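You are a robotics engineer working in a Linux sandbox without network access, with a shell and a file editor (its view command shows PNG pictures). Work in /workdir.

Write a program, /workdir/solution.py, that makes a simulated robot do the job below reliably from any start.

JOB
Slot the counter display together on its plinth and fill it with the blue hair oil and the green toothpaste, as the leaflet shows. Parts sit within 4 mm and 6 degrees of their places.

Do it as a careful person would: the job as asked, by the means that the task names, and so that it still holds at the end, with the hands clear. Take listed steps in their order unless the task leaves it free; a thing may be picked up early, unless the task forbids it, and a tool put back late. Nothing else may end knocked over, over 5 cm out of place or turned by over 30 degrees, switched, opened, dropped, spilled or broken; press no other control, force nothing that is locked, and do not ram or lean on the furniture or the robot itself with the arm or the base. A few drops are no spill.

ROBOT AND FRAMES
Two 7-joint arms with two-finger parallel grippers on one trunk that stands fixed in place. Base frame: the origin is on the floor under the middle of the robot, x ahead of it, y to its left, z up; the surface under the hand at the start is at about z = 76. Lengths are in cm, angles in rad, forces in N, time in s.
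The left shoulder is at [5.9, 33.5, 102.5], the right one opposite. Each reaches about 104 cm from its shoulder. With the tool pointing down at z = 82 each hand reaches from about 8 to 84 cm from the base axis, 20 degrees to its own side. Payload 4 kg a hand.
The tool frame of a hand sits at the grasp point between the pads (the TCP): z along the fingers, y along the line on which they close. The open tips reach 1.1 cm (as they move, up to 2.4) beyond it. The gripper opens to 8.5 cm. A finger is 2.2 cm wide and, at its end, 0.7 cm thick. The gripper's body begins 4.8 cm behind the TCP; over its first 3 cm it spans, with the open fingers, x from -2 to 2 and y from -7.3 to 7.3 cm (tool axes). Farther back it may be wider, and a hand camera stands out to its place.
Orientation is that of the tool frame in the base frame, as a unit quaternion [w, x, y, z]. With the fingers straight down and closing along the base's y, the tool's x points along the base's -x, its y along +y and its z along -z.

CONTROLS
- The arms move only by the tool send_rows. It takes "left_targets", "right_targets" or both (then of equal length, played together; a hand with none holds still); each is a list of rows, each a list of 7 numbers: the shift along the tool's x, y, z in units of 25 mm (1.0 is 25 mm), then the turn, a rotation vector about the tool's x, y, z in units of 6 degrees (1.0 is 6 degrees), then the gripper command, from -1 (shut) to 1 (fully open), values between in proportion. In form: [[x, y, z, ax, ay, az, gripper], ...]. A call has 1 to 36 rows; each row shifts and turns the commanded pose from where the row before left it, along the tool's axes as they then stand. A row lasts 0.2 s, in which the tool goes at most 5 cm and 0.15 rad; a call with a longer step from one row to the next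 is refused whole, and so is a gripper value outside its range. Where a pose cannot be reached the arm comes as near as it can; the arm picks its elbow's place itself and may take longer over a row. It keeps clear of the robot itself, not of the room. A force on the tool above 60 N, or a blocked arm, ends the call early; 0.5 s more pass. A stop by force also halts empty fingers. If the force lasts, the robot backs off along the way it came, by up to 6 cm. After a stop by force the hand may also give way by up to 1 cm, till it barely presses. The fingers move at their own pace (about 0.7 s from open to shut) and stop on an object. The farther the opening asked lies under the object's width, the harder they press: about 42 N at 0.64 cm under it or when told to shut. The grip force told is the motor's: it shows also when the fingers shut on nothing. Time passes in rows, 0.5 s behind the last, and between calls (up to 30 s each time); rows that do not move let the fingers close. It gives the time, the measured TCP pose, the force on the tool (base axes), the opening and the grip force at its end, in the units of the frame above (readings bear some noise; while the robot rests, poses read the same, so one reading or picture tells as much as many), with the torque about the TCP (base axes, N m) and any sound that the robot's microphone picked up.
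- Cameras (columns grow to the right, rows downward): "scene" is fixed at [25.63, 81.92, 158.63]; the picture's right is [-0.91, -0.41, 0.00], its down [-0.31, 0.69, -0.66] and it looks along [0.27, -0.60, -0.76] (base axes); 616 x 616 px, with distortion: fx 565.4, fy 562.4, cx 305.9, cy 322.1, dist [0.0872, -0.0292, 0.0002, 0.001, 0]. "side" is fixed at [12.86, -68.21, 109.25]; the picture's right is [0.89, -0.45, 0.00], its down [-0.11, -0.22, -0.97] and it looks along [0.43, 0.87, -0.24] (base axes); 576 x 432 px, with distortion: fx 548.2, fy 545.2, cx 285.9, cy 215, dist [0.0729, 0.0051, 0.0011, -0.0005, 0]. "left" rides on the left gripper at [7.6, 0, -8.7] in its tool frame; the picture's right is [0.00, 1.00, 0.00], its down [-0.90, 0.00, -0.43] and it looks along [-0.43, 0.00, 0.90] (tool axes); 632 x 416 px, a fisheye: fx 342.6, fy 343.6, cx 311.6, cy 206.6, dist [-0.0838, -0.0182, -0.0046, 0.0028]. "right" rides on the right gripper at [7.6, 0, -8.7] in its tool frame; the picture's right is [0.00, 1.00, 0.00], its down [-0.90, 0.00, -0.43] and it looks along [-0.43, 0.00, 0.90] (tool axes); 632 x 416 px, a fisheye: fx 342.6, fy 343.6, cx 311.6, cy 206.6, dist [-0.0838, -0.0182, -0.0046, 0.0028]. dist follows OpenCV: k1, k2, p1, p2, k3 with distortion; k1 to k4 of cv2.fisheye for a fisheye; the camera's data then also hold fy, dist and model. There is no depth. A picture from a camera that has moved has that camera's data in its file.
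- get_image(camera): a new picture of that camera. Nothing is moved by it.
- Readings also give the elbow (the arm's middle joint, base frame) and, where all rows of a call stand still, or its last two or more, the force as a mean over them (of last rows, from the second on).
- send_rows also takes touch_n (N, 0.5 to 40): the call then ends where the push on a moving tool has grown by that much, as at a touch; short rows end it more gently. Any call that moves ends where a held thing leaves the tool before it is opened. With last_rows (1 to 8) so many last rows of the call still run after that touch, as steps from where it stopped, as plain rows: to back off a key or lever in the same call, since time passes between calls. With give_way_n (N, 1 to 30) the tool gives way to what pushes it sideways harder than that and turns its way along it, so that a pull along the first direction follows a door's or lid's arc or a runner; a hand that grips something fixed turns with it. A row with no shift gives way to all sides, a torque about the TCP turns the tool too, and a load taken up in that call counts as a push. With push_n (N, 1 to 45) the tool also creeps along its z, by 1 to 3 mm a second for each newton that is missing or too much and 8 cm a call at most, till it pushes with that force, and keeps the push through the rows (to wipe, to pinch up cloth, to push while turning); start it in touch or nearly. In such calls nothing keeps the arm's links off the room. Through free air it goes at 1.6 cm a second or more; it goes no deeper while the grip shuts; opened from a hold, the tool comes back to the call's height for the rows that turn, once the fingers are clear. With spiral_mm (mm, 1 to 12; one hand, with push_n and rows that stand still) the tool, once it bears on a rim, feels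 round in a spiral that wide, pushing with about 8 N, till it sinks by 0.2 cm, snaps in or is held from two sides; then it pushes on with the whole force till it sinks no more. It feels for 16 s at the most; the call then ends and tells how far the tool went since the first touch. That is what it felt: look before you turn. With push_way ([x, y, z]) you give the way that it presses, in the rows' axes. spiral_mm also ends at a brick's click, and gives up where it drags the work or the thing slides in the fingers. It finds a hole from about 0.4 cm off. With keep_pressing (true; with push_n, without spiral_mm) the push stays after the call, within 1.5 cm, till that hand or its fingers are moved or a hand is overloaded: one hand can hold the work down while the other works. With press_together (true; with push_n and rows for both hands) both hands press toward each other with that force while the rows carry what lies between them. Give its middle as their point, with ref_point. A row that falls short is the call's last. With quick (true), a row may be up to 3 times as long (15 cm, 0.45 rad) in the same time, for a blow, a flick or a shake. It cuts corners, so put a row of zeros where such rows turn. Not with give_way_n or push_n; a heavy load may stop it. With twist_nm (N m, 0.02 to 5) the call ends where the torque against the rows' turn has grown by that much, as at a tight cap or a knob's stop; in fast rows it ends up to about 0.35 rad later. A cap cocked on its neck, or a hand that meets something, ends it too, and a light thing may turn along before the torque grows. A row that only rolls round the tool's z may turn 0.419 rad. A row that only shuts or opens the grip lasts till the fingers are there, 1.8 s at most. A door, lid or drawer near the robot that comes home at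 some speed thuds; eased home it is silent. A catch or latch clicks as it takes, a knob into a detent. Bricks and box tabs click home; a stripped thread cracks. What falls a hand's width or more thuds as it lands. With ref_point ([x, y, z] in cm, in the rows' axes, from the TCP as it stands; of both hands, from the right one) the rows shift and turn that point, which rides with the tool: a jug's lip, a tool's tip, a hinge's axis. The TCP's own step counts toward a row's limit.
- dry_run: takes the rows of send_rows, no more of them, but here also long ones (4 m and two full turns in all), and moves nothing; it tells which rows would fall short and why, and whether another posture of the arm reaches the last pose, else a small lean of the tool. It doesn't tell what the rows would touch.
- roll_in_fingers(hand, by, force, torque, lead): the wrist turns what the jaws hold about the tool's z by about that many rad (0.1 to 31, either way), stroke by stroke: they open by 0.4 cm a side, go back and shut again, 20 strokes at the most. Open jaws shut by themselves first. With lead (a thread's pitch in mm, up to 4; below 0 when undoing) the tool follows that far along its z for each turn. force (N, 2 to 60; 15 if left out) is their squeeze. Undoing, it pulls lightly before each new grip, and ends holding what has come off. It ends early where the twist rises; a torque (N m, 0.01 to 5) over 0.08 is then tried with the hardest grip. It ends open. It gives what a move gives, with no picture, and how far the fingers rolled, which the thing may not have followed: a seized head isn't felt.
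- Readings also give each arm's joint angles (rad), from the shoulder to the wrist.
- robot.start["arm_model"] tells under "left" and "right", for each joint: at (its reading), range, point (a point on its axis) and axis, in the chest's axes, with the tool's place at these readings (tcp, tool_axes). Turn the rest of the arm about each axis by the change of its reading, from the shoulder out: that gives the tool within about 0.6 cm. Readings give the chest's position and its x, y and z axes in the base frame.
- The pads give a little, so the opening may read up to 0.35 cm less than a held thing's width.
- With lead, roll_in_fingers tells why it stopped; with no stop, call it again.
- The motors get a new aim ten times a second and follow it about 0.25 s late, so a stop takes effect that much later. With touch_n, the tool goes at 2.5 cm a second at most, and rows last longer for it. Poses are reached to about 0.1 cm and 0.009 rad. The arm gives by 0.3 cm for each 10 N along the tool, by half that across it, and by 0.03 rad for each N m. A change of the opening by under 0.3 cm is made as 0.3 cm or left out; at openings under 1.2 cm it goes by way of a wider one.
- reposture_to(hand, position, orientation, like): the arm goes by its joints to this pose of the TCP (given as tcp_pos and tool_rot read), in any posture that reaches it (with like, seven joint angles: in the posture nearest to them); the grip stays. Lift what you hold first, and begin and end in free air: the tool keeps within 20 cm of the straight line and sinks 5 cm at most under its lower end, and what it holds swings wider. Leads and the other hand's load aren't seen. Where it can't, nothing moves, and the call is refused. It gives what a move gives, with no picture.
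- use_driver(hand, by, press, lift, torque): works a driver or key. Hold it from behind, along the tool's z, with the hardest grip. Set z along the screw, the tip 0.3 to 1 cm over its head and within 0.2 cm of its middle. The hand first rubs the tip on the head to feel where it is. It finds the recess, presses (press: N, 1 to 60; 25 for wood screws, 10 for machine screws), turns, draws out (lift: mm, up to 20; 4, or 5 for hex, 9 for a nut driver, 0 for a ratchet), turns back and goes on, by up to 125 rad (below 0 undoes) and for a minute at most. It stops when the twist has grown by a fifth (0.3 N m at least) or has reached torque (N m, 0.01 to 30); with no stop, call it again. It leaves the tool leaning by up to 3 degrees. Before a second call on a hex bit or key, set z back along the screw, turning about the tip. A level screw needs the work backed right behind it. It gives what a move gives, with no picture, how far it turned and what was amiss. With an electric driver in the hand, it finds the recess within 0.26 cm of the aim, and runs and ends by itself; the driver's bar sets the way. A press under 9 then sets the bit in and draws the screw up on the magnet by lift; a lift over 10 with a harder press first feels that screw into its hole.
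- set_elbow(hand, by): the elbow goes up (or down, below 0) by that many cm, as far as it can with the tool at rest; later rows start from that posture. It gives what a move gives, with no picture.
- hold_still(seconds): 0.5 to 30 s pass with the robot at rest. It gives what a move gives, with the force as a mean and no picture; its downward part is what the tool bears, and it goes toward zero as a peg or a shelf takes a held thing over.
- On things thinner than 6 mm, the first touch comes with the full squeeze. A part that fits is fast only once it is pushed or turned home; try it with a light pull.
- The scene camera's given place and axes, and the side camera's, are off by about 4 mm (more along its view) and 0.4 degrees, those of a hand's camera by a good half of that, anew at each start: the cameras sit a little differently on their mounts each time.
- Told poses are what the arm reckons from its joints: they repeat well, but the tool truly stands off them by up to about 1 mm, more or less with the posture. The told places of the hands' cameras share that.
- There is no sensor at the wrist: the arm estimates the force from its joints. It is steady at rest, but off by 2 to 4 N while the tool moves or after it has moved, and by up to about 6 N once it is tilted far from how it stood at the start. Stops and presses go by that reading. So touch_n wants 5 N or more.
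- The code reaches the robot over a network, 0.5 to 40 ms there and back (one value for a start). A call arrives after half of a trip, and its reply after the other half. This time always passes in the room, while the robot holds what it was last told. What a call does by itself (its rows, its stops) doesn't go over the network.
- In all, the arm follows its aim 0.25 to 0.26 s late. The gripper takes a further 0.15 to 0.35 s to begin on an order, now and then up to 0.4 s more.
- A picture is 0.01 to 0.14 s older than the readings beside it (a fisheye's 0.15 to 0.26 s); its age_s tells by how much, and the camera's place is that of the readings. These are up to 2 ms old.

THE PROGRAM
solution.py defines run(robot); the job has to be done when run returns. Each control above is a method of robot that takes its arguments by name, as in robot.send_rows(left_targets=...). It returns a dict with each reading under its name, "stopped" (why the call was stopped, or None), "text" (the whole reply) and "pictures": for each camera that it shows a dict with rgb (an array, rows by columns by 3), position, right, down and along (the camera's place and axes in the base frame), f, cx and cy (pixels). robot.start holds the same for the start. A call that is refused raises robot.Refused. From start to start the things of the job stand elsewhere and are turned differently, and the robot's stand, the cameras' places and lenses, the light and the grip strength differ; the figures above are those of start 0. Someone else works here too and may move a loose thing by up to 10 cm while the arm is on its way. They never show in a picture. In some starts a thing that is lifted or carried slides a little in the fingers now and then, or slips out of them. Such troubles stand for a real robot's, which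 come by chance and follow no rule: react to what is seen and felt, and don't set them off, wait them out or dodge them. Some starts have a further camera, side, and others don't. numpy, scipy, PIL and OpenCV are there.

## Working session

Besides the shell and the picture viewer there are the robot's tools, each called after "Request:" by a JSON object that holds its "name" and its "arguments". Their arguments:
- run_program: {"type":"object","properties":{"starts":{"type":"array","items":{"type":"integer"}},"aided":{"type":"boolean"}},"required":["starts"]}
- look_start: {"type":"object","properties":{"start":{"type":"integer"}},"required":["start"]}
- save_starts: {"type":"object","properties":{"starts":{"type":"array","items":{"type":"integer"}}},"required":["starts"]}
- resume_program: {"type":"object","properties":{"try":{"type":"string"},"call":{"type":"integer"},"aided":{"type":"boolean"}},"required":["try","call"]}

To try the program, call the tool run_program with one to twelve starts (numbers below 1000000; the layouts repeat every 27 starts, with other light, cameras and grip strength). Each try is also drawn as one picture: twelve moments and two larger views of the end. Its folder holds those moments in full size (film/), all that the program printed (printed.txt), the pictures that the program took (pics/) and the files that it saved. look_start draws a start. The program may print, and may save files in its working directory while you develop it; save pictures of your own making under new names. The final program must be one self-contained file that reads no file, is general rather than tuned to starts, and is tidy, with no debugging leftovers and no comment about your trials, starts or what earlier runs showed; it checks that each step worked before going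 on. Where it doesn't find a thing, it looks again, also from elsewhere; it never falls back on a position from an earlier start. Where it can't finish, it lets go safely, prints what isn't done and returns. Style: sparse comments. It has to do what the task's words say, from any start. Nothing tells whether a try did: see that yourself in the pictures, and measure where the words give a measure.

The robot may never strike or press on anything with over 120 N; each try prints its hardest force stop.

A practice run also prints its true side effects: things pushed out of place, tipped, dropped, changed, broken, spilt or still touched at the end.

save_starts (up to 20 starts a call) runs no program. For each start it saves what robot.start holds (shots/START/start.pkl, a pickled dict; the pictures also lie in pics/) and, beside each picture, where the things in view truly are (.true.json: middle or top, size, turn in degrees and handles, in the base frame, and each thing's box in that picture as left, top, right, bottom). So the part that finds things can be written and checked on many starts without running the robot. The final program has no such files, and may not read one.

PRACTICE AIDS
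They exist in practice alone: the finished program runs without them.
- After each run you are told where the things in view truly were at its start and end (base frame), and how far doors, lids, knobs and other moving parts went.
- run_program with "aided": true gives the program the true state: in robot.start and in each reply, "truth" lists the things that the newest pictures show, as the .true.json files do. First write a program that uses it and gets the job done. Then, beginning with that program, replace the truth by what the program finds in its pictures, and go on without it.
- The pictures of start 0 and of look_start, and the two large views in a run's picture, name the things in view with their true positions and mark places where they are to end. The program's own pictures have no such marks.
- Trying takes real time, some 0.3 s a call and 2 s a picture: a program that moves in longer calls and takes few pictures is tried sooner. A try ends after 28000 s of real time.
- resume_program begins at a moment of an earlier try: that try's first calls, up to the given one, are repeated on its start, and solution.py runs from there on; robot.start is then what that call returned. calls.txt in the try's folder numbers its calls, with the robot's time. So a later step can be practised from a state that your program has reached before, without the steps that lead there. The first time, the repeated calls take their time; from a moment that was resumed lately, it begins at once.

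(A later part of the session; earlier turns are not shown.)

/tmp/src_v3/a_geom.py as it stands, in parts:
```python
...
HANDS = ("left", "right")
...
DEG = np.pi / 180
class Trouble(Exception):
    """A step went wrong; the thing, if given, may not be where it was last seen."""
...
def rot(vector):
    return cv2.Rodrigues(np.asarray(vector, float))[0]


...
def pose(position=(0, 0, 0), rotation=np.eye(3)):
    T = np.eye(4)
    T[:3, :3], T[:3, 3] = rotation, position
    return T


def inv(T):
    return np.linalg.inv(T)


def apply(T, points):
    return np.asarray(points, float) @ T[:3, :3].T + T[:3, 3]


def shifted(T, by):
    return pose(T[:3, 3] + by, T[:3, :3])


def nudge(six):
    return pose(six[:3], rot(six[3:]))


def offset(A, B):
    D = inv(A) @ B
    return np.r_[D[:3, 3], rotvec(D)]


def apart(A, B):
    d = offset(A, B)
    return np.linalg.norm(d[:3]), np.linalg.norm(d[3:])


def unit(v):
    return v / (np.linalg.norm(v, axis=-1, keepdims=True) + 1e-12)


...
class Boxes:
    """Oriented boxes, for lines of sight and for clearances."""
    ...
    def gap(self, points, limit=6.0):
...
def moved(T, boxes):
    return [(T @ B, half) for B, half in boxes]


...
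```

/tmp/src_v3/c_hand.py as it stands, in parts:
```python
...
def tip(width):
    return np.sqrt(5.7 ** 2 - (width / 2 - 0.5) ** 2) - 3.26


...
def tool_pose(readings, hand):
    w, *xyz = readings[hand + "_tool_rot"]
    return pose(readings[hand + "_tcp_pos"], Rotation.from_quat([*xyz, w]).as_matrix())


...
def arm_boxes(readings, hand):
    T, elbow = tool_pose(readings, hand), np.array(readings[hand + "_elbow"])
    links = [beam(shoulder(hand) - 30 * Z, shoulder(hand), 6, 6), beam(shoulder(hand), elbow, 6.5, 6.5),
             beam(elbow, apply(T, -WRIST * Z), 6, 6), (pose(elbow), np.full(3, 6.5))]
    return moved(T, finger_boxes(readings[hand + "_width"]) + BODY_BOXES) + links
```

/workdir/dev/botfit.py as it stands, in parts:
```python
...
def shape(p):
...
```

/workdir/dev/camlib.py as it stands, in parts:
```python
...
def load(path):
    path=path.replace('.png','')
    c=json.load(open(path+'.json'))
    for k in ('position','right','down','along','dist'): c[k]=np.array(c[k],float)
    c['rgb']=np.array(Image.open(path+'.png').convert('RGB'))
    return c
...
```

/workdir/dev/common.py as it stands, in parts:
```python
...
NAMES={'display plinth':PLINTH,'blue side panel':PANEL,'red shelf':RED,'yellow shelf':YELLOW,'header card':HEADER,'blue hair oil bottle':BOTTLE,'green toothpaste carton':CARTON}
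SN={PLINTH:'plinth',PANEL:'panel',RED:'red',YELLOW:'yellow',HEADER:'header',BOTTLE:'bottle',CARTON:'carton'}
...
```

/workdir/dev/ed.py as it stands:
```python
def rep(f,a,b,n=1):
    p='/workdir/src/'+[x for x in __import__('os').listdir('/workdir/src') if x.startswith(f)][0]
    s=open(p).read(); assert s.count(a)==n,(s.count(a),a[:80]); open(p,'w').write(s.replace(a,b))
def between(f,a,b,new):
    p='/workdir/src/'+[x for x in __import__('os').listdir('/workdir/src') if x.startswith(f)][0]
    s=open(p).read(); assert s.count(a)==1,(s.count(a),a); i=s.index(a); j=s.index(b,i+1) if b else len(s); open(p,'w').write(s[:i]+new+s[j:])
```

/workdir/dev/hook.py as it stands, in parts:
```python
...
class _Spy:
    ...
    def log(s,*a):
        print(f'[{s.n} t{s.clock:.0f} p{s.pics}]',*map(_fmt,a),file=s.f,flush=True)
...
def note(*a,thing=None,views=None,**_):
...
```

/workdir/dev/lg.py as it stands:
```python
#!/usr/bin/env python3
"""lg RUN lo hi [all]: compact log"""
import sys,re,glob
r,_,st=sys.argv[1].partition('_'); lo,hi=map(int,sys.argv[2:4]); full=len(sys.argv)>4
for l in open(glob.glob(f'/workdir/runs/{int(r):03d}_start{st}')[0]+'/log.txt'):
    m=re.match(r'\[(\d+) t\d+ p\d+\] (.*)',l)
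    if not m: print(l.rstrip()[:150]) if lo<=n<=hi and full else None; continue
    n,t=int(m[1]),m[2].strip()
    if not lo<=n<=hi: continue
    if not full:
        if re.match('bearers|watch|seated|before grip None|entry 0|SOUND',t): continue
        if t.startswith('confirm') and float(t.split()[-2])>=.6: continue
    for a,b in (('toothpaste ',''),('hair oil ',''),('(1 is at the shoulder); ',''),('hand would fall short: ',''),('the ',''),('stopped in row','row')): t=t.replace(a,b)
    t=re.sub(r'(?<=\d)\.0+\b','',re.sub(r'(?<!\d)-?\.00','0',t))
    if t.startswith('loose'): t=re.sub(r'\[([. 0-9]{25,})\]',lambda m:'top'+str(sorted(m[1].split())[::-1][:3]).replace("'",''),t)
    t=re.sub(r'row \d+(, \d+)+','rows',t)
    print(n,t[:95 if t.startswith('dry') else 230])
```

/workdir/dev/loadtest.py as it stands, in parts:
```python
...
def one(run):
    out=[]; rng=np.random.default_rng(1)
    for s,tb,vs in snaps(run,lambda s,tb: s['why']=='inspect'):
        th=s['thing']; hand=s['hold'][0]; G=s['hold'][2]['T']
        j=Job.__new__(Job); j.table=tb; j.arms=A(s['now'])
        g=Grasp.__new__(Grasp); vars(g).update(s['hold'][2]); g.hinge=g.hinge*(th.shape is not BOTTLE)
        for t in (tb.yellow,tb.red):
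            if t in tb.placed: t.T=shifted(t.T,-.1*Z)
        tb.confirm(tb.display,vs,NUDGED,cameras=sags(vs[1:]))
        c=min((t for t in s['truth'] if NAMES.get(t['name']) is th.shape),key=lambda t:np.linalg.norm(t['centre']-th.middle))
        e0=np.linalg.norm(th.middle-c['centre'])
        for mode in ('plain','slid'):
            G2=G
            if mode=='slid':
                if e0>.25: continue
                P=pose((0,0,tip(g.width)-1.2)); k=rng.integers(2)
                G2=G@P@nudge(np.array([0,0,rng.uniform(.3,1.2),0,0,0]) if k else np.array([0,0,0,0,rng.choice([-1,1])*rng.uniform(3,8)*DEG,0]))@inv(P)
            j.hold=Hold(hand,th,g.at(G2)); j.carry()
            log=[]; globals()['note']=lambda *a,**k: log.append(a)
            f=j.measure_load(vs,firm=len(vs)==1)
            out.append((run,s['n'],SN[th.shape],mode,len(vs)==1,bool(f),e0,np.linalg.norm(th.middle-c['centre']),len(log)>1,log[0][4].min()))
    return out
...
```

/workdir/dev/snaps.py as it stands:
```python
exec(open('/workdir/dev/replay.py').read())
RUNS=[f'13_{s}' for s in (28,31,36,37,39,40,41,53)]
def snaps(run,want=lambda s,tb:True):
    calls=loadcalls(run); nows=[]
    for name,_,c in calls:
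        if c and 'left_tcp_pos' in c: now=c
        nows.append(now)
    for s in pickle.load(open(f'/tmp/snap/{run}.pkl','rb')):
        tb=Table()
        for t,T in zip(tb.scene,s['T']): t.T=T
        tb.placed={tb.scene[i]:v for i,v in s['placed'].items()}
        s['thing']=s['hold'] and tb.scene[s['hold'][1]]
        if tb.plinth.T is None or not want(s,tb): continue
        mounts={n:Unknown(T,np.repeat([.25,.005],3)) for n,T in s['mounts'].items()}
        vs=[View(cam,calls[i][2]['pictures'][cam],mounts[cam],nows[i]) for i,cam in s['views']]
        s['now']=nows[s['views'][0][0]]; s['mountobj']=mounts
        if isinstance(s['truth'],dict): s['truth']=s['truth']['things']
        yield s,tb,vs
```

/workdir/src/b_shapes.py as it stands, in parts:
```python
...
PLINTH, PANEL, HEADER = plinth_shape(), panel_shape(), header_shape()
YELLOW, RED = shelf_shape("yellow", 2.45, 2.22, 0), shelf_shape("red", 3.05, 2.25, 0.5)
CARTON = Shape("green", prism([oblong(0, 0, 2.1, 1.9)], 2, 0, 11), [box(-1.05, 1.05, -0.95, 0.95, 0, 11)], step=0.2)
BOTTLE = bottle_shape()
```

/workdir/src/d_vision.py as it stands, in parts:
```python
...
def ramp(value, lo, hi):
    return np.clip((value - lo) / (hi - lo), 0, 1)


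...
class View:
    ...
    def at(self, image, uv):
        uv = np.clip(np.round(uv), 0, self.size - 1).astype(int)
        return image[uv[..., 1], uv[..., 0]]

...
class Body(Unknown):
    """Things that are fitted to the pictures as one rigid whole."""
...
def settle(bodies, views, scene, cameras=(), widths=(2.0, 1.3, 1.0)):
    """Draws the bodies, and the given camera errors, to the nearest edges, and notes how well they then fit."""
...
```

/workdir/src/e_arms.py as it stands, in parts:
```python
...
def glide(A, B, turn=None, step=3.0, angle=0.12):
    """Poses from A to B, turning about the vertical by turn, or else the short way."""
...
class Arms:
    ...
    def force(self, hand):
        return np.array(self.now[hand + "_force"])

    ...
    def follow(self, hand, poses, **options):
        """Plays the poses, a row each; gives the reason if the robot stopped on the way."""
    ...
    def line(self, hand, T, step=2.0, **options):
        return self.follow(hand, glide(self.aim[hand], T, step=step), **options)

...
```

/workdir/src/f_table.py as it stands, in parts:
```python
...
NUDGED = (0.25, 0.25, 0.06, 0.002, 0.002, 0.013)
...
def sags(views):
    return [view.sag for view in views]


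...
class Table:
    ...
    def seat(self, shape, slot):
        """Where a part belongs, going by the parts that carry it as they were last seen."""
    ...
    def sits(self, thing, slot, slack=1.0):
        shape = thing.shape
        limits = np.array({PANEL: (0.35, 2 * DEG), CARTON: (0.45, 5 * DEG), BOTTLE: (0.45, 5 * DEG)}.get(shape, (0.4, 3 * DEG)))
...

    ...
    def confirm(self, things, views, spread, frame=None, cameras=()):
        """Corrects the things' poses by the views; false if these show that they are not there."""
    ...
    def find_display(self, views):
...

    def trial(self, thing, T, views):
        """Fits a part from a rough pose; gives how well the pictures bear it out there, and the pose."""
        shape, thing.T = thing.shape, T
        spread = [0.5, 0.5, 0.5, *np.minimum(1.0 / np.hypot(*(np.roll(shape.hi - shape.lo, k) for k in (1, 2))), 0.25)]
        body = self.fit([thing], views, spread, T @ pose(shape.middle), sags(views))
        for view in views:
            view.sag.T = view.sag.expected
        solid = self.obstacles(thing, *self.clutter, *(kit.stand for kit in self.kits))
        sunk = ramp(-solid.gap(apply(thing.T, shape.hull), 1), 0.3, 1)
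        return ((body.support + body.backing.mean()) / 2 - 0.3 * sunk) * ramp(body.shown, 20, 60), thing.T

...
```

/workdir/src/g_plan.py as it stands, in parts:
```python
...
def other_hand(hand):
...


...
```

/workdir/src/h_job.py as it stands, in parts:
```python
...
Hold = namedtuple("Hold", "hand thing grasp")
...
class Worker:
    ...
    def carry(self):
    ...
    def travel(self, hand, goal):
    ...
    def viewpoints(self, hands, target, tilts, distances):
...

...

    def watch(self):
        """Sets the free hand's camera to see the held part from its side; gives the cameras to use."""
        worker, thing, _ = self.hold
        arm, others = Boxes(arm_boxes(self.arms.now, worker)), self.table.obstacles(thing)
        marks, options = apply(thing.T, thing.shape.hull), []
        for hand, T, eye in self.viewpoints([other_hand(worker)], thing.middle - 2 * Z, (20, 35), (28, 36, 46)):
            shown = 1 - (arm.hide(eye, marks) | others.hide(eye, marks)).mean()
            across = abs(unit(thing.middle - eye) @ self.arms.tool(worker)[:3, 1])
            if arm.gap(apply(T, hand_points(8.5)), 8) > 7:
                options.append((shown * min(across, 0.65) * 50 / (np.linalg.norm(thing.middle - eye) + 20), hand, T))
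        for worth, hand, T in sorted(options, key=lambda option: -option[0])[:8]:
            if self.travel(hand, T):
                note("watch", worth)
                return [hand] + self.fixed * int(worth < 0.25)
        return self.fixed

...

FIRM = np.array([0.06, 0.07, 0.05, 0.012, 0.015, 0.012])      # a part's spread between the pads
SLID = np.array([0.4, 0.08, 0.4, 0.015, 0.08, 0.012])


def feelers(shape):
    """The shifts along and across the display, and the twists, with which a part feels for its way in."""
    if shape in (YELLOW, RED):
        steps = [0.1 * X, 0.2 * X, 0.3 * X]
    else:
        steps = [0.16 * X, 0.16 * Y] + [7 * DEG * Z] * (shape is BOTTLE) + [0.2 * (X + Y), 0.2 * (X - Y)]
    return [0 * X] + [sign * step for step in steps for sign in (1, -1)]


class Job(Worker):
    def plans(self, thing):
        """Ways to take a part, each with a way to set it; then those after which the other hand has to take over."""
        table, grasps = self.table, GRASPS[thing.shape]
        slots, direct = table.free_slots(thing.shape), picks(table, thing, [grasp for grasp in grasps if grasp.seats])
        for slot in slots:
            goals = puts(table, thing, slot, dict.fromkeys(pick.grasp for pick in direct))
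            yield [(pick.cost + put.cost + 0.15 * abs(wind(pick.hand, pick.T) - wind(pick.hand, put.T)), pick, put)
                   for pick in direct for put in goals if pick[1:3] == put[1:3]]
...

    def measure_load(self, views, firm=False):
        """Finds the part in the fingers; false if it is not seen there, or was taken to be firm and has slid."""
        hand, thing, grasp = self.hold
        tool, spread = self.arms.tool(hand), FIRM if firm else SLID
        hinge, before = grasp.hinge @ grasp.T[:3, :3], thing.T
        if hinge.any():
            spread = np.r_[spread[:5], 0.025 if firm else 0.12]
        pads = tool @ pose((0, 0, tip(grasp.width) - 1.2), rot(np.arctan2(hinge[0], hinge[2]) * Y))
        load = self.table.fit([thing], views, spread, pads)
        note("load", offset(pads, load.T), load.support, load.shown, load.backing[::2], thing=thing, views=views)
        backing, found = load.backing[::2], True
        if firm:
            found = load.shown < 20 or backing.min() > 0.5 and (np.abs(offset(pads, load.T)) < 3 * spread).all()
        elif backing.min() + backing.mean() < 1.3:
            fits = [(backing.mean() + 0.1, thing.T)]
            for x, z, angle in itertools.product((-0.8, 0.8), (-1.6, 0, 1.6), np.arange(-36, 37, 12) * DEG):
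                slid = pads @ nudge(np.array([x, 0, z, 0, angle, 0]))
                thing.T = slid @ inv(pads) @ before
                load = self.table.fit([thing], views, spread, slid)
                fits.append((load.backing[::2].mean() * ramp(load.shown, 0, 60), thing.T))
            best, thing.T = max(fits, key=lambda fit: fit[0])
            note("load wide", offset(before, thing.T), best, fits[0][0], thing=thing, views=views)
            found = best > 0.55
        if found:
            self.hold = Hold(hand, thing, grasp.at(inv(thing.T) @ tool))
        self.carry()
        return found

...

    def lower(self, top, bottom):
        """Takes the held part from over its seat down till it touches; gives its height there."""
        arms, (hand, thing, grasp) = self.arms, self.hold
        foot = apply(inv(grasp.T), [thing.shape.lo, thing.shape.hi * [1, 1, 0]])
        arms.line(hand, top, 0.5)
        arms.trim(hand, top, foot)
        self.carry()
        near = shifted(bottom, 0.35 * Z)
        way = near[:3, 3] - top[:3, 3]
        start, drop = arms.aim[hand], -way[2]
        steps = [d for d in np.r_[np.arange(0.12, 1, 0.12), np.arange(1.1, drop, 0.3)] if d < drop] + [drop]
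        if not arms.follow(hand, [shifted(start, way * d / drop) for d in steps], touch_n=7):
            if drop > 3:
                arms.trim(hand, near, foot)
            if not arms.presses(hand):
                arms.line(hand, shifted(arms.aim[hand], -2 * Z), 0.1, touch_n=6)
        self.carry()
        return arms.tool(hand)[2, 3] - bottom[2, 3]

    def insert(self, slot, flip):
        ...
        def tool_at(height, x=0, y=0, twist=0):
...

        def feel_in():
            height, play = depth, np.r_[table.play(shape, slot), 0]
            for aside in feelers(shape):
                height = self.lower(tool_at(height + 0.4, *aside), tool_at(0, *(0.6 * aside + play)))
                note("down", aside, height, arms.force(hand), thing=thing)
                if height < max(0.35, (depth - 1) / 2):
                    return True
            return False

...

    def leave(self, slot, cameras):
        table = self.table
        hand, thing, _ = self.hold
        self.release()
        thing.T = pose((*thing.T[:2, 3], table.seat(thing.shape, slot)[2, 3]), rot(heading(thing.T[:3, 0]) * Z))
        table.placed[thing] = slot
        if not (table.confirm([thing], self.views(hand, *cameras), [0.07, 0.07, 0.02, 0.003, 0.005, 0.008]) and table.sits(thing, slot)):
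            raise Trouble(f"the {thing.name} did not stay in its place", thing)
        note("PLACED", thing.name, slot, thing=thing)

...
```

```bash
cd /workdir && n=$(grep -n "PLACED red" runs/014_start39/log.txt | cut -d: -f1); tail -n +$n runs/014_start39/log.txt | grep -v "confirm" | sed 's/ t[0-9]* p[0-9]*\]//' | cut -c1-150 | head -42
```

```text
[191 PLACED red shelf 0 | T 51.6 23.6 81.4 y-87 t0 d[.00 .07 .14] 0.3
[192 plan toothpaste carton left -2 .19 [.00 .00 9.60] [-.00 -.00 -1.00] 117.01 True 
[200 before grip None <-.04 -.03 .06|-0.0 -0.0 -0.1> | T 62.8 2.4 82.1 y-92 t0 d[-.02 -.00 .05] 0.6
[202 gripped 1.88 7.10 [2.30 -1.10 .10] | T 62.8 2.4 82.1 y-91 t0 d[-.02 -.00 .05] -0.4
[208 load <-.17 .07 -.11|0.3 0.3 0.1> .83 57.42 [.65 .74 .42] | T 56.1 31.6 90.2 y-87 t0 d[-.08 .14 2.19] 0.6
[210 watch .33 
[213 load <-.30 .06 1.23|0.2 3.7 0.1> .83 108.69 [.78 .68 .76] | T 56.1 31.6 90.1 y-86 t0 d[-.08 .05 .96] -0.5
[213 bearers [[<.02 .00 -.00|-0.0 0.1 -0.1> .80]] 
[218 load <-.07 .01 -.05|0.3 0.5 0.0> .96 66.34 [.87 .82 .92] | T 56.1 31.6 91.3 y-87 t4 d[-.07 .02 1.00] 0.3
[218 bearers [[<-.01 .01 .01|0.0 0.0 0.0> .86]] 
[219 entry 0 None | T 56.1 31.6 89.1 y-87 t4 d[-.02 -.00 .98] 0.2
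[221 load <.11 -.01 .11|-0.2 -1.2 -0.0> .93 65.56 [.88 .83 .95] | T 56.2 31.6 89.1 y-87 t4 d[-.11 -.01 .88] 0.3
[221 bearers [[<-.00 .01 .01|0.0 0.0 -0.0> .90]] 
[223 down [.00 .00 .00] 5.97 [.70 -.50 .30] | T 56.2 31.8 89.1 y-87 t7 d[.00 -.23 .69] 0.2 myt1
[227 down [.16 .00 .00] 5.81 [-.60 -.50 1.50] | T 56.1 31.9 89.1 y-86 t10 d[.04 -.54 .53] -0.2 myt0
[231 down [-.16 -.00 -.00] 5.87 [.70 -2.50 1.10] | T 56.1 32.4 89.2 y-86 t12 d[.06 -.74 .49] -0.8 myt1
[234 down [.00 .16 .00] 5.76 [-.70 -1.80 .60] | T 56.2 32.4 89.2 y-87 t14 d[.03 -.82 .38] 0.3 myt0
[238 down [-.00 -.16 -.00] 5.76 [.10 -.60 -.20] | T 55.9 32.4 89.2 y-86 t15 d[.11 -.86 .38] -0.5 myt0
[241 down [.20 .20 .00] 5.86 [-.10 -2.30 1.00] | T 56.3 32.5 89.5 y-86 t18 d[.02 -1.14 .18] -0.5 myt0
[247 down [-.20 -.20 -.00] 5.93 [1.40 -1.80 2.30] | T 55.8 33.1 89.7 y-86 t22 d[.15 -1.41 .05] -0.5 myt0
[252 down [.20 -.20 .00] 5.77 [1.70 -2.30 1.50] | T 55.9 33.0 89.7 y-86 t25 d[.07 -1.63 -.11] -0.5 myt0
[256 down [-.20 .20 -.00] -1.55 [1.70 -.10 2.70] | T 56.1 35.6 85.3 y-87 t71 d[.15 -3.99 -3.03] 0.5 myt0
[258 load <.04 .07 .02|-0.2 0.0 0.1> .41 26.36 [.45 .50 .33] | T 56.1 35.6 85.3 y-87 t72 d[.06 -4.03 -3.11] 0.4 myt0
[260 watch .20 
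[265 load <.01 .10 -.44|-0.6 3.5 -0.1> .43 105.42 [.42 .61 .23] | T 56.1 35.6 85.3 y-87 t72 d[.03 -4.31 -2.66] 0.6 myt4
[265 load wide <-5.68 -.15 2.29|-0.5 39.3 0.0> .56 .52 | T 56.1 35.6 85.3 y-87 t72 d[-.08 -1.77 -2.05] 0.2 myt39
[265 bearers [[<.21 .01 -.03|-0.0 -0.1 0.1> .88]] 
[265 seated? <-6.04 .04 .64|-0.6 39.0 -0.0> 
[271 load <.21 .03 -.46|-0.5 -0.1 -0.4> .42 171.67 [.39 .37 .38] | T 56.1 35.7 93.5 y-87 t72 d[-.17 -1.99 -1.70] 0.3 myt39
[271 load wide <-5.81 .17 1.60|0.9 33.3 1.0> .89 .48 | T 56.1 35.7 93.5 y-87 t72 d[-.08 -.02 .15] 2.7 myt72
[271 bearers [[<-.07 .00 -.01|-0.0 0.0 -0.0> .85]] 
[273 meet right [.00 .00 5.50] [.00 1.00 -.00] False [47.70 1.74 96.16] [.18 -.71 -.68] [.18 .71 -.68] 
[282 load <-.06 -.02 .19|0.5 -0.1 -0.1> .89 195.03 [.91 .93 .87] | T 44.2 -0.6 92.8 y-53 t61 d[-.09 .04 .01] 1.0 myt61
[286 before grip None <.00 .04 -.02|-0.3 -0.1 0.1> | T 44.2 -0.6 92.8 y-53 t61 d[-.05 .06 .01] 0.7 myt61
[288 gripped 2.11 7.90 [-1.80 2.10 3.20] | T 44.2 -0.6 92.8 y-53 t61 d[-.05 .06 .01] 0.7 myt61
[292 meet left [.00 .00 9.60] [.00 .00 -1.00] True [46.77 -1.97 93.22] [-.41 .59 -.70] [.19 -.69 -.70] 
[301 load <.00 .01 .14|-0.4 0.3 -0.1> .84 168.61 [.83 .74 .78] | T 46.4 -1.5 92.6 y24 t46 d[-.03 .06 -.13] 0.6 myt46
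[305 before grip None <-.00 -.03 .01|0.1 0.1 0.3> | T 46.4 -1.5 92.6 y24 t46 d[.01 .08 -.12] 0.7 myt46
[307 gripped 1.88 6.90 [2.30 .40 2.70] | T 46.4 -1.5 92.6 y25 t46 d[.01 .08 -.12] -0.3 myt46
[316 load <-.07 .05 -.01|0.6 0.7 -0.0> .96 58.51 [.99 .99 .99] | T 56.1 31.6 92.3 y93 t1 d[-.01 .07 -.05] 0.3
[316 bearers [[<-.01 .01 .01|0.0 0.0 0.0> .89]] 
[317 entry 0 None | T 56.1 31.5 90.0 y93 t1 d[-.01 .12 .01] 0.3
```

```bash
cd /workdir && cat > dev/slides.py <<'E'
exec(open('/workdir/dev/common.py').read())
for d in sorted(sum([glob.glob(f'/workdir/runs/{int(a):03d}_*') for a in sys.argv[1:]],[])):
    calls=pickle.load(open(d+'/calls.pkl','rb')); prev={}; n=0; out=[]
    for name,k,c in calls:
        n+=name!='start' and c is not None
        if not c or 'left_tcp_pos' not in c or not c.get('truth'): continue
        tr=c['truth']['things'] if isinstance(c['truth'],dict) else c['truth']
        for h in HANDS:
            if c[h+'_grasp_force']>1.5 and c[h+'_width']>.2:
                T=tool_pose(c,h); ts=[t for t in tr if t['name'] in NAMES and NAMES[t['name']] is not PLINTH]
                if h in prev:
                    nm,p,i0=prev[h]; t=min((t for t in ts if t['name']==nm),key=lambda t:np.linalg.norm(apply(inv(T),t['centre'])-p)); q=apply(inv(T),t['centre'])
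                    if .3<np.linalg.norm(q-p)<5: out.append(f"{n}(+{n-i0}) {SN[NAMES[nm]]} {np.round(q-p,1)} F{c[h+'_grasp_force']:.0f}{' touch' if c['stopped'] else ''}")
                    prev[h]=nm,q,i0
                else:
                    w=c[h+'_width']; sh=[CARTON] if 1.75<w<2.2 else [BOTTLE] if 1.3<w<1.75 else [PANEL,HEADER] if w<.8 else [YELLOW,RED]
                    t=min((t for t in ts if NAMES[t['name']] in sh),key=lambda t:np.linalg.norm((t['centre']-apply(T,Z))*[1,1,.2])); prev[h]=t['name'],apply(inv(T),t['centre']),n
            else: prev.pop(h,None)
    print(d[-11:],'; '.join(o for o in out if 'touch' not in o))
E
python3 dev/slides.py 13 14
```

```text
013_start28 
013_start31 176(+5) red [0.1 0.1 0.4] F18; 425(+5) bottle [-0.  -0.1  0.3] F16; 456(+5) bottle [0.1 0.  0.4] F16; 492(+2) bottle [ 0.  -0.   0.5] F16
013_start36 
013_start37 61(+5) panel [0.2 0.1 0.5] F33; 306(+2) carton [0.6 0.  1.6] F7
013_start39 478(+5) bottle [-0.  -0.   0.3] F16
013_start40 
013_start41 236(+5) carton [-0.2  0.4  0. ] F5; 237(+6) carton [-0.1 -0.4  0.1] F5; 298(+5) carton [-0.3  0.2  0. ] F6
013_start53 388(+5) carton [ 0.  -0.   0.4] F5; 640(+5) bottle [0.2 0.  0.3] F19
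014_start37 257(+2) carton [ 0.4 -0.1  1. ] F6
014_start39 60(+5) panel [ 0.5 -0.   0.6] F25; 203(+2) carton [ 0.  -0.1  2.1] F7; 255(+54) carton [-1.5 -0.  -1.2] F8; 256(+55) carton [-0.9 -0.  -1.6] F8; 675(+5) bottle [-0.1 -0.1  0.5] F26; 858(+5) header [-0.   0.1  0.6] F22
014_start40 
014_start53 397(+5) bottle [ 0.  -0.   0.4] F20
```

```bash
cd /workdir && cat > /tmp/v.py <<'E'
exec(open('/workdir/dev/common.py').read())
for d in ['runs/014_start39','runs/014_start37','runs/013_start37']:
    calls=[c for c in pickle.load(open(d+'/calls.pkl','rb')) if c[2] is not None]
    for n,(name,k,c) in enumerate(calls):
        if k.get('touch_n')==20:
            h='left' if 'left_targets' in k else 'right'; b=calls[n-1][2]
            if not 1.75<b[h+'_width']<2.2: continue
            A,B=tool_pose(b,h),tool_pose(c,h)
            def cz(c,T):
                tr=c['truth']['things'] if isinstance(c['truth'],dict) else c['truth']
                t=min((t for t in tr if 'tooth' in t['name']),key=lambda t:np.linalg.norm((t['centre']-T[:3,3])[:2])); return apply(inv(T),t['centre']),t['tilt']
            (p,t0),(q,t1)=cz(b,A),cz(c,B)
            o=offset(A,B)
            print(d[-10:],n,h[0],'w',b[h+'_width'],'F',b[h+'_grasp_force'],c[h+'_grasp_force'],'f',b[h+'_force'],c[h+'_force'],'dxy',o[:2].round(2),(o[3:]/DEG).round(1),'slide',(q-p).round(1),t0,t1,'dt',round(c['clock']-b['clock'],1))
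E
python3 /tmp/v.py
```

```text
14_start39 203 l w 1.88 F 7.1 7.1 f [2.3, -1.1, 0.1] [1.7, -1.3, 0.4] dxy [0.05 0.04] [-0.1  0.1 -0. ] slide [ 0.  -0.1  2.1] 0 0 dt 2.3
14_start39 343 l w 1.88 F 7.6 7.1 f [0.9, -1.8, 1.1] [1.7, -0.8, -0.9] dxy [-0.57  0.03] [ 0.  0. -0.] slide [ 0.  -0.  -0.1] 1 1 dt 2.4
14_start39 376 l w 1.88 F 7.4 7.3 f [1.2, -1.7, -1.0] [0.6, 0.3, 1.4] dxy [-0.63  0.03] [-0. -0. -0.] slide [ 0. -0. -0.] 1 0 dt 2.3
14_start39 446 l w 1.88 F 7.5 7.2 f [0.7, -1.3, 1.7] [0.5, -0.5, -1.1] dxy [-1.13 -0.07] [ 0.  0. -0.] slide [-0.   0.1 -0.1] 1 1 dt 2.3
14_start39 642 l w 1.88 F 7.2 7.2 f [2.0, -1.7, 1.1] [3.7, -2.1, -0.6] dxy [-1.65 -0.01] [-0.1  0.1  0. ] slide [ 0.  0. -0.] 0 0 dt 2.3
14_start37 225 r w 2.09 F 6.3 6.2 f [0.7, 0.2, 0.3] [1.6, -0.6, 0.6] dxy [-1.65  0.03] [0. 0. 0.] slide [-0.   0.1  0. ] 0 0 dt 2.3
14_start37 257 r w 2.09 F 5.8 5.5 f [-0.8, 0.9, 1.5] [0.5, 0.5, 1.6] dxy [-1.58 -0.03] [0.  0.1 0. ] slide [ 0.4 -0.1  1. ] 0 0 dt 2.3
14_start37 299 r w 2.09 F 5.7 5.9 f [-0.4, 0.1, 1.6] [-0.1, -0.4, -1.4] dxy [-1.09  0.1 ] [-0.  -0.1 -0. ] slide [ 0.1 -0.1 -0.1] 0 0 dt 2.3
14_start37 331 r w 2.09 F 5.5 5.3 f [0.2, -0.4, 0.7] [0.6, -0.2, -1.0] dxy [-1.12  0.04] [-0.  -0.1 -0. ] slide [-0.  0.  0.] 0 0 dt 2.3
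14_start37 360 r w 2.09 F 6.8 6.9 f [-0.5, 0.0, -0.1] [1.5, 1.2, -0.9] dxy [-1.09  0.1 ] [-0.  -0.1 -0. ] slide [ 0.  0. -0.] 0 0 dt 2.3
13_start37 247 r w 2.09 F 6.6 5.7 f [0.3, -0.3, 1.5] [0.2, 1.1, 0.6] dxy [-1.64 -0.04] [-0.1  0.   0. ] slide [-0.   0.1 -0.1] 0 0 dt 2.3
13_start37 277 r w 2.09 F 9.2 9.1 f [-0.3, -0.5, 0.9] [0.3, 0.1, -0.5] dxy [-1.62 -0.01] [-0. -0. -0.] slide [ 0.  -0.1  0. ] 0 0 dt 2.3
13_start37 306 r w 2.09 F 6.4 6.7 f [0.9, 0.6, 1.5] [0.6, -0.6, 1.5] dxy [-1.05 -0.01] [-0.  0.  0.] slide [0.6 0.  1.6] 0 1 dt 2.3
13_start37 355 r w 2.09 F 5.4 5.1 f [1.9, -0.5, 2.0] [1.0, -0.4, 0.0] dxy [-1.06  0.05] [-0.1  0.   0. ] slide [-0. -0.  0.] 0 0 dt 2.4
13_start37 384 r w 2.09 F 6.2 6.9 f [0.5, 0.9, -0.5] [1.1, 1.1, -0.7] dxy [-1.09 -0.03] [-0.  -0.1 -0. ] slide [-0.   0.1 -0. ] 0 0 dt 2.4
```

```bash
cd /workdir && python3 dev/lg.py 14_39 325 660 all | grep -v "confirm\|bearers\|watch\|plan\|before" | cut -c1-140 | awk '/down/{n++; if(n>2) next} !/down/{n=0} {print}'
```

```text
325 down [0 0 0] -.20 [.10 -2 1.40] | T 56.2 31.5 83.7 y93 t0 d[-.08 .20 -.06] 0.3
327 load <-.01 -.03 -.01|0.1 -0.8 0> .82 21.70 [.97 1 .92] | T 56.2 31.5 83.7 y93 t0 d[-.04 .26 -.04] 0.3
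327 seated? <.30 -.17 -.19|-0.4 -0.8 -0.3>
331 PLACED carton -2 | T 56.1 31.5 83.7 y93 t0 d[-.07 .11 .15] 0.2
342 gripped 1.88 7.60 [.90 -1.80 1.10] | T 62.8 -2.4 82.1 y-91 t1 d[-.03 .04 .04] -0.5
348 load <-.07 .04 .01|0.4 0.7 0.1> .95 72.76 [.99 1 .99] | T 56.3 27.7 95.8 y-87 t1 d[.06 -.01 -.01] 0.4
349 entry 0 None | T 56.4 27.9 89.9 y-87 t1 d[.08 -.01 -.02] 0.3
351 load <-.04 .04 .04|0.3 -0.1 0.1> .96 55.67 [1 1 1] | T 56.4 27.8 89.9 y-87 t1 d[.11 .04 -.04] 0.2
357 down [0 0 0] -.08 [1.30 -2 1.60] | T 56.3 27.9 83.7 y-87 t0 d[.08 -.02 -.01] 0.2
359 load <.01 0 -.01|0 -0.8 -0> .80 8 [1 1 1] | T 56.3 27.9 83.7 y-87 t0 d[.10 -.07 -.01] 0.3
359 seated? <.22 -.05 -.16|-0.3 -1.1 -0.2>
363 PLACED carton -1 | T 56.3 27.9 83.7 y-87 t0 d[.07 .07 .13] 0.3
375 gripped 1.88 7.40 [1.20 -1.70 -1] | T 62.6 -7.2 82.1 y-92 t1 d[.04 .07 .04] 0.4
381 load <.02 .08 .02|0.2 0.2 0.1> .93 74.31 [.98 .99 .99] | T 56.6 24.1 95.8 y-87 t1 d[.10 .10 .13] 0.1
382 entry 0 None | T 56.7 24.1 89.9 y-86 t0 d[.03 .05 .10] -0.4
384 load <-.06 .03 .03|0 -1.4 0.1> .95 57.80 [.99 1 .99] | T 56.7 24.1 89.9 y-86 t0 d[.08 -.09 .11] -0.4
387 down [0 0 0] 5.43 [.40 -1 .60] | T 56.6 24.2 89.2 y-86 t3 d[.10 -.10 .04] -0.5
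389 down [.16 0 0] 5.36 [1.10 -.60 -.30] | T 56.5 24.1 89.1 y-86 t4 d[.14 -.16 .08] -0.4
414 load <-.10 -.05 -.09|0.6 6.5 0.2> .88 110.31 [.80 .83 .84] | T 56.7 24.6 90.7 y-86 t6 d[.01 .09 .06] -0.8
419 load <-.03 .05 .03|0.2 -0.3 0> .95 76.96 [.99 1 .99] | T 56.6 24.1 95.7 y-86 t0 d[.06 .03 .06] -0.4
420 entry 0 None | T 56.6 24.2 89.8 y-86 t0 d[.04 .03 .09] -0.3
422 load <-.03 -.02 .03|-0.1 -0.2 0.1> .94 54.69 [.98 .98 .98] | T 56.6 24.2 89.9 y-86 t0 d[.05 0 -.02] -0.4
426 down [0 0 0] -.09 [1.50 .60 1.20] | T 56.6 24.2 83.7 y-86 t0 d[.07 -.02 0] -0.3
428 load <.01 0 0|0 -1 -0> .80 8 [1 1 1] | T 56.6 24.2 83.7 y-86 t0 d[.08 -.08 .01] -0.4
428 seated? <.17 -.03 -.11|0.1 -0.7 -0.2>
432 PLACED carton 0 | T 56.6 24.2 83.7 y-86 t0 d[.10 .08 .11] -0.3
445 gripped 1.88 7.50 [.70 -1.30 1.70] | T 62.5 -12 82.1 y-92 t1 d[.01 .08 .02] 0.3
451 load <-.04 .08 .01|0.6 0.2 -0> .94 87.40 [.92 .85 .99] | T 57 20.4 95.7 y-86 t1 d[.07 .05 .05] -0.7
452 entry 0 None | T 56.9 20.4 89.9 y-86 t0 d[.10 .11 .06] -0.2
454 load <-.04 .02 -.02|-0 -1.2 0.1> .92 63.24 [.96 .96 .98] | T 57 20.4 90 y-86 t0 d[.04 0 .03] -0.3
456 down [0 0 0] 5.36 [1.30 -1.70 .80] | T 57 20.5 89.2 y-86 t3 d[.05 -.07 -.03] -0.1
462 down [.16 0 0] 5.30 [.20 -.60 1.80] | T 56.9 20.4 89.1 y-86 t4 d[.08 -.14 .01] -0.2
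494 load <-.06 .04 -.21|0.3 6.9 -0.1> .87 127.47 [.88 .87 .86] | T 57 21.1 90.8 y-86 t8 d[.12 .06 .03] 0.1 myt7
499 load <-.02 -.04 .01|-0.2 0.2 0> .97 91.30 [.99 .99 1] | T 56.7 20.3 95.7 y-87 t0 d[.08 .07 .01] 0.1
500 entry 0 None | T 56.8 20.3 89.8 y-87 t0 d[.04 .11 .06] 0.1
502 load <-.04 -.02 .02|-0.1 -1 0> .91 62.49 [.98 .98 .95] | T 56.8 20.3 89.9 y-87 t0 d[.03 0 -.01] 0.1
504 down [0 0 0] 5.31 [1.80 -2.50 -.30] | T 56.8 20.5 89.3 y-87 t4 d[.01 -.13 -.22] 0.1
506 down [.16 0 0] 5.09 [2.90 -2.50 .30] | T 56.8 20.4 89.1 y-86 t6 d[.04 -.22 -.23] -0.3
531 load <-.25 0 -.37|0.1 8.6 -0.3> .89 113.48 [.88 .88 .84] | T 56.9 20.9 90.8 y-86 t9 d[.05 .14 .08] -0.1 myt9
536 load <-.08 .01 .04|0.1 -1.4 0.1> .90 91.51 [.72 .93 .58] | T 57 20.5 95.7 y93 t0 d[-.09 .07 .09] 0.4
537 entry 0 None | T 56.9 20.1 89.9 y93 t2 d[-.06 .12 .07] 0.3
539 load <-.05 -.01 .01|-0.1 -0 0.1> .87 89.49 [.68 .90 .53] | T 56.9 20.1 89.9 y93 t2 d[-.03 .17 .13] 0.3
541 down [0 0 0] 5.38 [.60 -1.40 -1.40] | T 57 20 89.2 y93 t4 d[-.11 .21 -.01] 0.4
543 down [.16 0 0] 5.35 [-.40 -1.40 -.90] | T 56.9 19.8 89.2 y93 t4 d[-.03 .27 -.03] 0.4
568 load <-.07 .01 -.37|-0.9 6.5 0.2> .94 143.98 [.94 .92 .93] | T 57.1 20 90.7 y94 t7 d[-.08 -.09 .17] 0 myt7
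573 load <-.10 0 .06|-0 -1.1 -0> .89 89.17 [.64 .93 .51] | T 56.9 20.3 95.7 y94 t0 d[-.10 .05 .11] -0.1
574 entry 0 None | T 57 20 89.8 y94 t2 d[-.06 .12 .08] -0.2
576 load <-.03 -.02 .03|-0.3 -0.1 0.1> .88 89.64 [.72 .93 .61] | T 57 20 89.8 y94 t2 d[-.05 .18 .12] -0.2
578 down [0 0 0] 5.47 [0 -2.30 -2] | T 57 19.9 89.2 y94 t2 d[-.10 .18 .08] -0.1
581 down [.16 0 0] 5.43 [.60 -2.10 -1.30] | T 56.9 19.9 89.2 y93 t3 d[-.06 .14 .03] 0.2
605 load <-.04 -.01 -.24|-0.3 5.3 -0.3> .88 145.12 [.91 .89 .88] | T 57.2 20 90.8 y93 t6 d[-.05 -.04 .04] 1.1
606 entry 1 None | T 56.9 20.2 90 y92 t1 d[-.07 -.02 .01] 0.9
610 load <-.03 -.01 .04|-0 0.3 -0.2> .87 155.99 [.85 .87 .78] | T 56.9 20.2 90 y92 t1 d[-.08 -.04 .06] 1.1
617 down [0 0 0] 0 [1.40 -.40 .40] | T 56.9 20.2 83.7 y92 t1 d[-.07 -.09 .07] 1
621 load <-.05 .04 .06|0.3 0.2 -0.2> .84 60.97 [.87 .87 .76] | T 56.9 20.2 83.7 y92 t1 d[-.09 -.03 .06] 0.9
621 seated? <.14 -.07 -.01|-0.4 0.3 -0.4>
627 PLACED carton 1 | T 56.9 20.1 83.7 y92 t0 d[-.09 0 .04] 0.8
641 gripped 1.88 7.20 [2 -1.70 1.10] | T 62.4 -16.8 82.1 y-92 t0 d[.01 .07 .02] 0.1
647 load <.08 .07 .14|0.3 0.3 0> .97 100.98 [1 1 1] | T 57.1 16.2 95.5 y-87 t0 d[.04 .07 .11] 0.3
648 entry 0 None | T 57.2 16.4 89.8 y-87 t0 d[.03 .14 .13] 0.3
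650 load <-.01 .03 .04|0.1 -1.1 0.1> .92 70.54 [.98 .98 .95] | T 57.2 16.4 89.9 y-87 t0 d[.06 .04 .01] 0.2
654 down [0 0 0] -.01 [1.70 -1 1] | T 57.1 16.5 83.7 y-87 t1 d[.12 -.03 .06] 0.1
656 load <.01 0 0|-0 -0.6 0> .74 8 [.95 .95 .98] | T 57.1 16.5 83.7 y-87 t1 d[.12 -.06 .06] 0.1
656 seated? <.06 0 0|-0.2 -0.3 -0.4>
660 PLACED carton 2 | T 57.1 16.5 83.7 y-87 t0 d[.08 -.01 .05] 0.2
```

```bash
cd /workdir && for s in 39 40 37; do awk '/ entry /{buf="";n=0} / down /{n++; buf=buf"\n"$0} /PLACED/{if(n>1 && !('$s'==39 && $5=="toothpaste")) print $5, buf}' runs/014_start$s/log.txt | sed 's/ t[0-9]* p[0-9]*\]//' | cut -c1-130; done
```

```text
hair 
[758 down [.00 .00 .00] 3.48 [1.30 -1.70 1.30] | T 51.8 23.4 86.9 y-86 t2 d[-.00 .33 .11] -0.2
[760 down [.16 .00 .00] 3.48 [.60 -1.90 1.00] | T 51.7 23.2 86.9 y-86 t2 d[.07 .34 .11] -0.7
[769 down [-.16 -.00 -.00] .05 [.90 .40 -.30] | T 51.5 23.6 83.5 y-86 t1 d[.09 .28 .08] -0.6
yellow 
[154 down [.00 .00 .00] 1.53 [-1.40 1.30 .40] | T 50.0 27.0 84.8 y169 t1 d[.11 -.00 .16] -0.4
[156 down [.10 .00 .00] 1.51 [-2.40 .40 .30] | T 50.1 27.0 84.8 y169 t1 d[.10 -.04 .14] -0.4
[162 down [-.10 -.00 -.00] 1.50 [-1.10 -.50 1.10] | T 49.8 27.1 84.8 y169 t1 d[.16 -.05 .12] -0.4
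[166 down [.20 .00 .00] .27 [-2.20 3.10 1.30] | T 50.1 26.9 83.5 y169 t1 d[.12 -.00 .19] -0.4
toothpaste 
[298 down [.00 .00 .00] 5.47 [-1.50 1.10 1.80] | T 50.3 26.9 89.2 y168 t1 d[.03 -.02 .12] 0.2
[300 down [.16 .00 .00] 5.45 [-1.50 1.90 2.70] | T 50.5 26.8 89.2 y168 t1 d[-.01 .02 .10] 0.2
[305 down [-.16 -.00 -.00] -.02 [-3.00 1.10 .30] | T 50.1 26.8 83.7 y168 t1 d[.09 .04 .13] 0.3
hair 
[528 down [.00 .00 .00] 3.68 [-1.60 -.30 .90] | T 41.8 23.3 86.9 y-12 t0 d[-.12 -.00 .18] 0.9
[530 down [.16 .00 .00] 3.70 [-.80 .30 1.50] | T 42.0 23.3 87.0 y-12 t0 d[-.14 .02 .09] 0.9
[536 down [-.16 -.00 -.00] .21 [.00 -.50 -.40] | T 41.8 23.3 83.5 y-11 t0 d[-.10 .07 .10] 0.2
yellow 
[150 down [.00 .00 .00] 1.44 [-.20 -.30 1.50] | T 60.8 14.6 84.8 y-70 t1 d[.06 .09 .08] -0.2
[152 down [.10 .00 .00] 1.44 [-.50 -1.70 .60] | T 60.7 14.6 84.8 y-70 t1 d[.06 .10 .08] -0.1
[156 down [-.10 -.00 -.00] 1.44 [-1.30 .10 -.30] | T 60.7 14.7 84.7 y-70 t0 d[.06 .15 .18] -0.0
[162 down [.20 .00 .00] 1.44 [-.80 .40 1.00] | T 60.8 14.4 84.8 y-70 t1 d[.08 .14 .08] -0.4
[169 down [-.20 -.00 -.00] .16 [-.10 -.60 1.00] | T 60.7 14.7 83.5 y-70 t1 d[.03 .11 .10] -0.5
```

```bash
cd /workdir && cat > /tmp/e.py <<'E'
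exec(open('/workdir/dev/ed.py').read())
rep('f','''        solid = self.obstacles(thing, *self.clutter, *(kit.stand for kit in self.kits))
        sunk = ramp(-solid.gap(apply(thing.T, shape.hull), 1), 0.3, 1)
        return ((body.support + body.backing.mean()) / 2 - 0.3 * sunk) *''','''        return ((body.support + body.backing.mean()) / 2 - 0.3 * self.overlap(thing)) *''')
rep('f','''    def trial(''','''    def overlap(self, thing):
        """From 0 where a part is clear of the table and the other parts, to 1 where it would be deep in them."""
        solid = self.obstacles(thing, *self.clutter, *(kit.stand for kit in self.kits))
        return ramp(-solid.gap(apply(thing.T, thing.shape.hull), 1), 0.3, 1)

    def trial(''')
between('h','def feelers(','class Job(','''def feelers(shape):
    """For each attempt, the shifts along and across the display and the twists with which a part feels its way in."""
    def around(*steps):
        return [0 * X] + [sign * step for step in steps for sign in (1, -1)]

    if shape is CARTON:           # it swings in the light grip at each touch, and has to be measured again
        return [[aside] for aside in [0 * X] + around(0.16 * X, 0.16 * Y)]
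    if shape in (YELLOW, RED):
        return 4 * [around(0.1 * X, 0.2 * X, 0.3 * X)]
    return 2 * [around(0.16 * X, 0.16 * Y), around(*[7 * DEG * Z] * (shape is BOTTLE), 0.2 * (X + Y), 0.2 * (X - Y))]


''')
between('h','    def measure_load(','    def lower(','''    def measure_load(self, views):
        """Finds the part in the fingers, where it may have slid; false if it is not seen there."""
        hand, thing, grasp = self.hold
        tool, before, hinge = self.arms.tool(hand), thing.T, grasp.hinge @ grasp.T[:3, :3]
        pads = tool @ pose((0, 0, tip(grasp.width) - 1.2), rot(np.arctan2(hinge[0], hinge[2]) * Y))

        def fit(spread, favour, x=0, z=0, angle=0):
            slid = pads @ nudge(np.array([x, 0, z, 0, angle, 0]))
            thing.T = slid @ inv(pads) @ before
            load = self.table.fit([thing], views, np.r_[spread, 1.5 * spread[4] if hinge.any() else 0.012], slid)
            backing = (load.backing[::2].mean() + load.backing[::2].min()) / 2
            return backing * (1 if favour else ramp(load.shown, 0, 60)) - 0.3 * self.table.overlap(thing) + favour, thing.T

        fits = [fit(FIRM, 0.13), fit(SLID, 0.1)]
        if max(worth for worth, _ in fits) < 0.86:
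            fits += [fit(SLID, 0, *start) for start in itertools.product((-0.8, 0.8), (-1.2, 0, 1.2, 2.4), np.arange(-36, 37, 12) * DEG)]
        best, thing.T = max(fits, key=lambda fit: fit[0])
        note("load", offset(pads, thing.T @ inv(before) @ pads), [w for w, _ in fits[:2]], [max(w for w, _ in fits[2:])] if fits[2:] else "", thing=thing, views=views)
        if best > 0.6:
            self.hold = Hold(hand, thing, grasp.at(inv(thing.T) @ tool))
        self.carry()
        return best > 0.6

    def inspect(self, cameras):
        """Measures the display and the held part, as the working hand sees them."""
        table, (hand, thing, _) = self.table, self.hold
        views = self.views(hand, *cameras)
        for sag in sags(views[1:]):
            sag.spread = sag.spread * 2
        if not table.confirm(table.display, views, NUDGED, cameras=sags(views[1:])):
            if not table.find_display(views + self.views(*set(self.fixed) - set(cameras))):
                raise Trouble("the display is not where it was", table.plinth)
        if not self.measure_load(views):
            raise Trouble(f"lost sight of the {thing.name} in the fingers", thing)
        bearers = [Body([b], [0.06, 0.06, 0.02, 0.002, 0.01 if b.shape is PANEL else 0.002, 0.006]) for b in table.bearers(thing.shape)]
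        if bearers:
            settle(bearers, views, table.scene)
            note("bearers", [(offset(b.expected, b.T), b.support) for b in bearers])

''')
rep('h','''FIRM = np.array([0.06, 0.07, 0.05, 0.012, 0.015, 0.012])      # a part's spread between the pads
SLID = np.array([0.4, 0.08, 0.4, 0.015, 0.08, 0.012])''','''# a part's spread between the pads, along the tool's axes and about its x and y
FIRM, SLID = (0.06, 0.07, 0.05, 0.012, 0.015), (0.4, 0.08, 0.4, 0.015, 0.08)''')
between('h','        def feel_in(','    def leave(','''        def feel_in(asides):
            height, play = depth, np.r_[table.play(shape, slot), 0]
            for aside in asides:
                height = self.lower(tool_at(height + 0.4, *aside), tool_at(0, *(0.6 * aside + play)))
                note("down", aside, height, arms.force(hand), thing=thing)
                if height < max(0.4, (depth - 1) / 2):
                    if shape in (CARTON, BOTTLE):      # the touch tells their height better than the pictures do
                        self.hold = Hold(hand, thing, self.hold.grasp.at(shifted(self.hold.grasp.T, height * Z)))
                    self.inspect(cameras)
                    note("seated?", offset(table.seat(shape, slot) @ flip, thing.T))
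                    return table.sits(thing, slot, 1.15)
            return False

        forward = -{YELLOW: 1.8, RED: 1.0}.get(shape, 0)
        obstacles, planned = table.obstacles(thing), tool_at(0)
        hull = apply(table.seat(shape, slot), shape.hull + forward * Y)
        heights = sorted(depth + np.array([3, 4.5, 6.5, 8.5]), key=lambda h: -obstacles.gap(hull + h * Z, 1.95))
        if not any(self.travel(hand, tool_at(height, y=forward)) for height in heights):
            raise Trouble(f"the {hand} hand did not get to the display", thing)
        cameras = self.watch(tool_at(depth + 0.7)[:3, 3] - arms.aim[hand][:3, 3])
        for asides in feelers(shape):
            self.inspect(cameras)
            distance, angle = apart(planned, tool_at(0))
            if distance > 1.2 or angle > 5 * DEG:
                return
            level = tool_at(depth + 0.7)
            over = shifted(level, max(arms.aim[hand][2, 3] - level[2, 3] - 1.5, 0) * Z)
            touched = arms.follow(hand, glide(arms.aim[hand], over, step=0.5) + glide(over, level, step=0.5), touch_n=10)
            self.carry()
            note("entry", touched, thing=thing)
            if not touched:
                self.inspect(cameras)
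                if feel_in(asides):
                    return self.leave(slot, cameras)
            arms.line(hand, shifted(arms.aim[hand], max(level[2, 3] - arms.aim[hand][2, 3] + 1, 1.5) * Z), 0.5)
        raise Trouble(f"the {thing.name} does not go in", thing)

''')
between('h','    def watch(','        for hand, T, eye in self.viewpoints([other_hand','''    def watch(self, way=0 * Z):
        """Sets the free hand's camera to see the held part from its side, after it has gone that way; gives the cameras to use."""
        worker, thing, _ = self.hold
        boxes, middle = arm_boxes(self.arms.now, worker), thing.middle + way
        arm, others = Boxes(boxes + moved(pose(way), boxes)), self.table.obstacles(thing)
        marks, options = apply(thing.T, thing.shape.hull) + way, []
''')
rep('h','self.viewpoints([other_hand(worker)], thing.middle - 2 * Z,','self.viewpoints([other_hand(worker)], middle,')
rep('h','across = abs(unit(thing.middle - eye)','across = abs(unit(middle - eye)')
rep('h','(np.linalg.norm(thing.middle - eye) + 20)','(np.linalg.norm(middle - eye) + 20)')
s=open('/workdir/dev/loadtest.py').read()
s=s.replace("lambda s,tb: s['why']=='inspect'","lambda s,tb: s['why']=='inspect' and len(s['views'])>1").replace(",firm=len(vs)==1)",")").replace("len(log)>1,log[0][4].min()","bool(log[0][3]),max(log[0][2])")
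open('/workdir/dev/loadtest.py','w').write(s)
E
python3 /tmp/e.py; export OMP_NUM_THREADS=1 OPENBLAS_NUM_THREADS=1; time python3 dev/loadtest.py 2>&1 | sed 's/np.float64//g'; grep -h " watch" runs/01[34]*/log.txt | awk '{print $5}' | sort -n | tr '\n' ' '
```

```text
plain multi panel 54 notfound 0 wide 22 err [0.12 0.17 0.28] minback [0.64 0.71 0.88] []
plain multi red 9 notfound 0 wide 0 err [0.14 0.21 0.26] minback [0.92 0.93 0.96] []
plain multi yellow 16 notfound 0 wide 3 err [0.1  0.14 0.15] minback [0.77 0.84 0.92] []
plain multi header 24 notfound 0 wide 2 err [0.11 0.23 0.36] minback [0.86 0.86 0.94] []
plain multi bottle 16 notfound 0 wide 0 err [0.11 0.19 0.2 ] minback [0.9  0.92 0.99] []
plain multi carton 17 notfound 0 wide 11 err [0.14 0.19 0.84] minback [0.69 0.73 0.8 ] [('53', 362, (0.8))]
slid multi panel 50 notfound 1 wide 25 err [0.12 0.17 0.32] minback [0.48 0.69 0.86] []
slid multi red 7 notfound 0 wide 0 err [0.15 0.18 0.2 ] minback [0.9  0.9  0.96] []
slid multi yellow 15 notfound 0 wide 2 err [0.1  0.14 0.36] minback [0.75 0.83 0.9 ] []
slid multi header 18 notfound 0 wide 3 err [0.09 0.16 0.24] minback [0.82 0.85 0.93] []
slid multi bottle 12 notfound 0 wide 2 err [0.11 0.18 0.19] minback [0.81 0.86 0.95] []
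slid multi carton 10 notfound 0 wide 5 err [0.16 0.25 0.3 ] minback [0.67 0.68 0.85] []
.08 .09 .10 .13 .13 .20 .24 .24 .24 .29 .33 .36 .36 .36 .38 .38 .39 .41 .42 .42 .44 .44 .44 .44 .45 .46 .46 .47 .49 .49 .49 .50 .50 .50 .51 .51 .51 .51 .51 .52 .52 .52 .52 .52 .52 .52 .52 .52 .52 .53 .53 .53 .54 .55 .56 .56 .57 .57 .57 .57 
real	5m28.799s
user	8m41.937s
sys	0m1.996s
```

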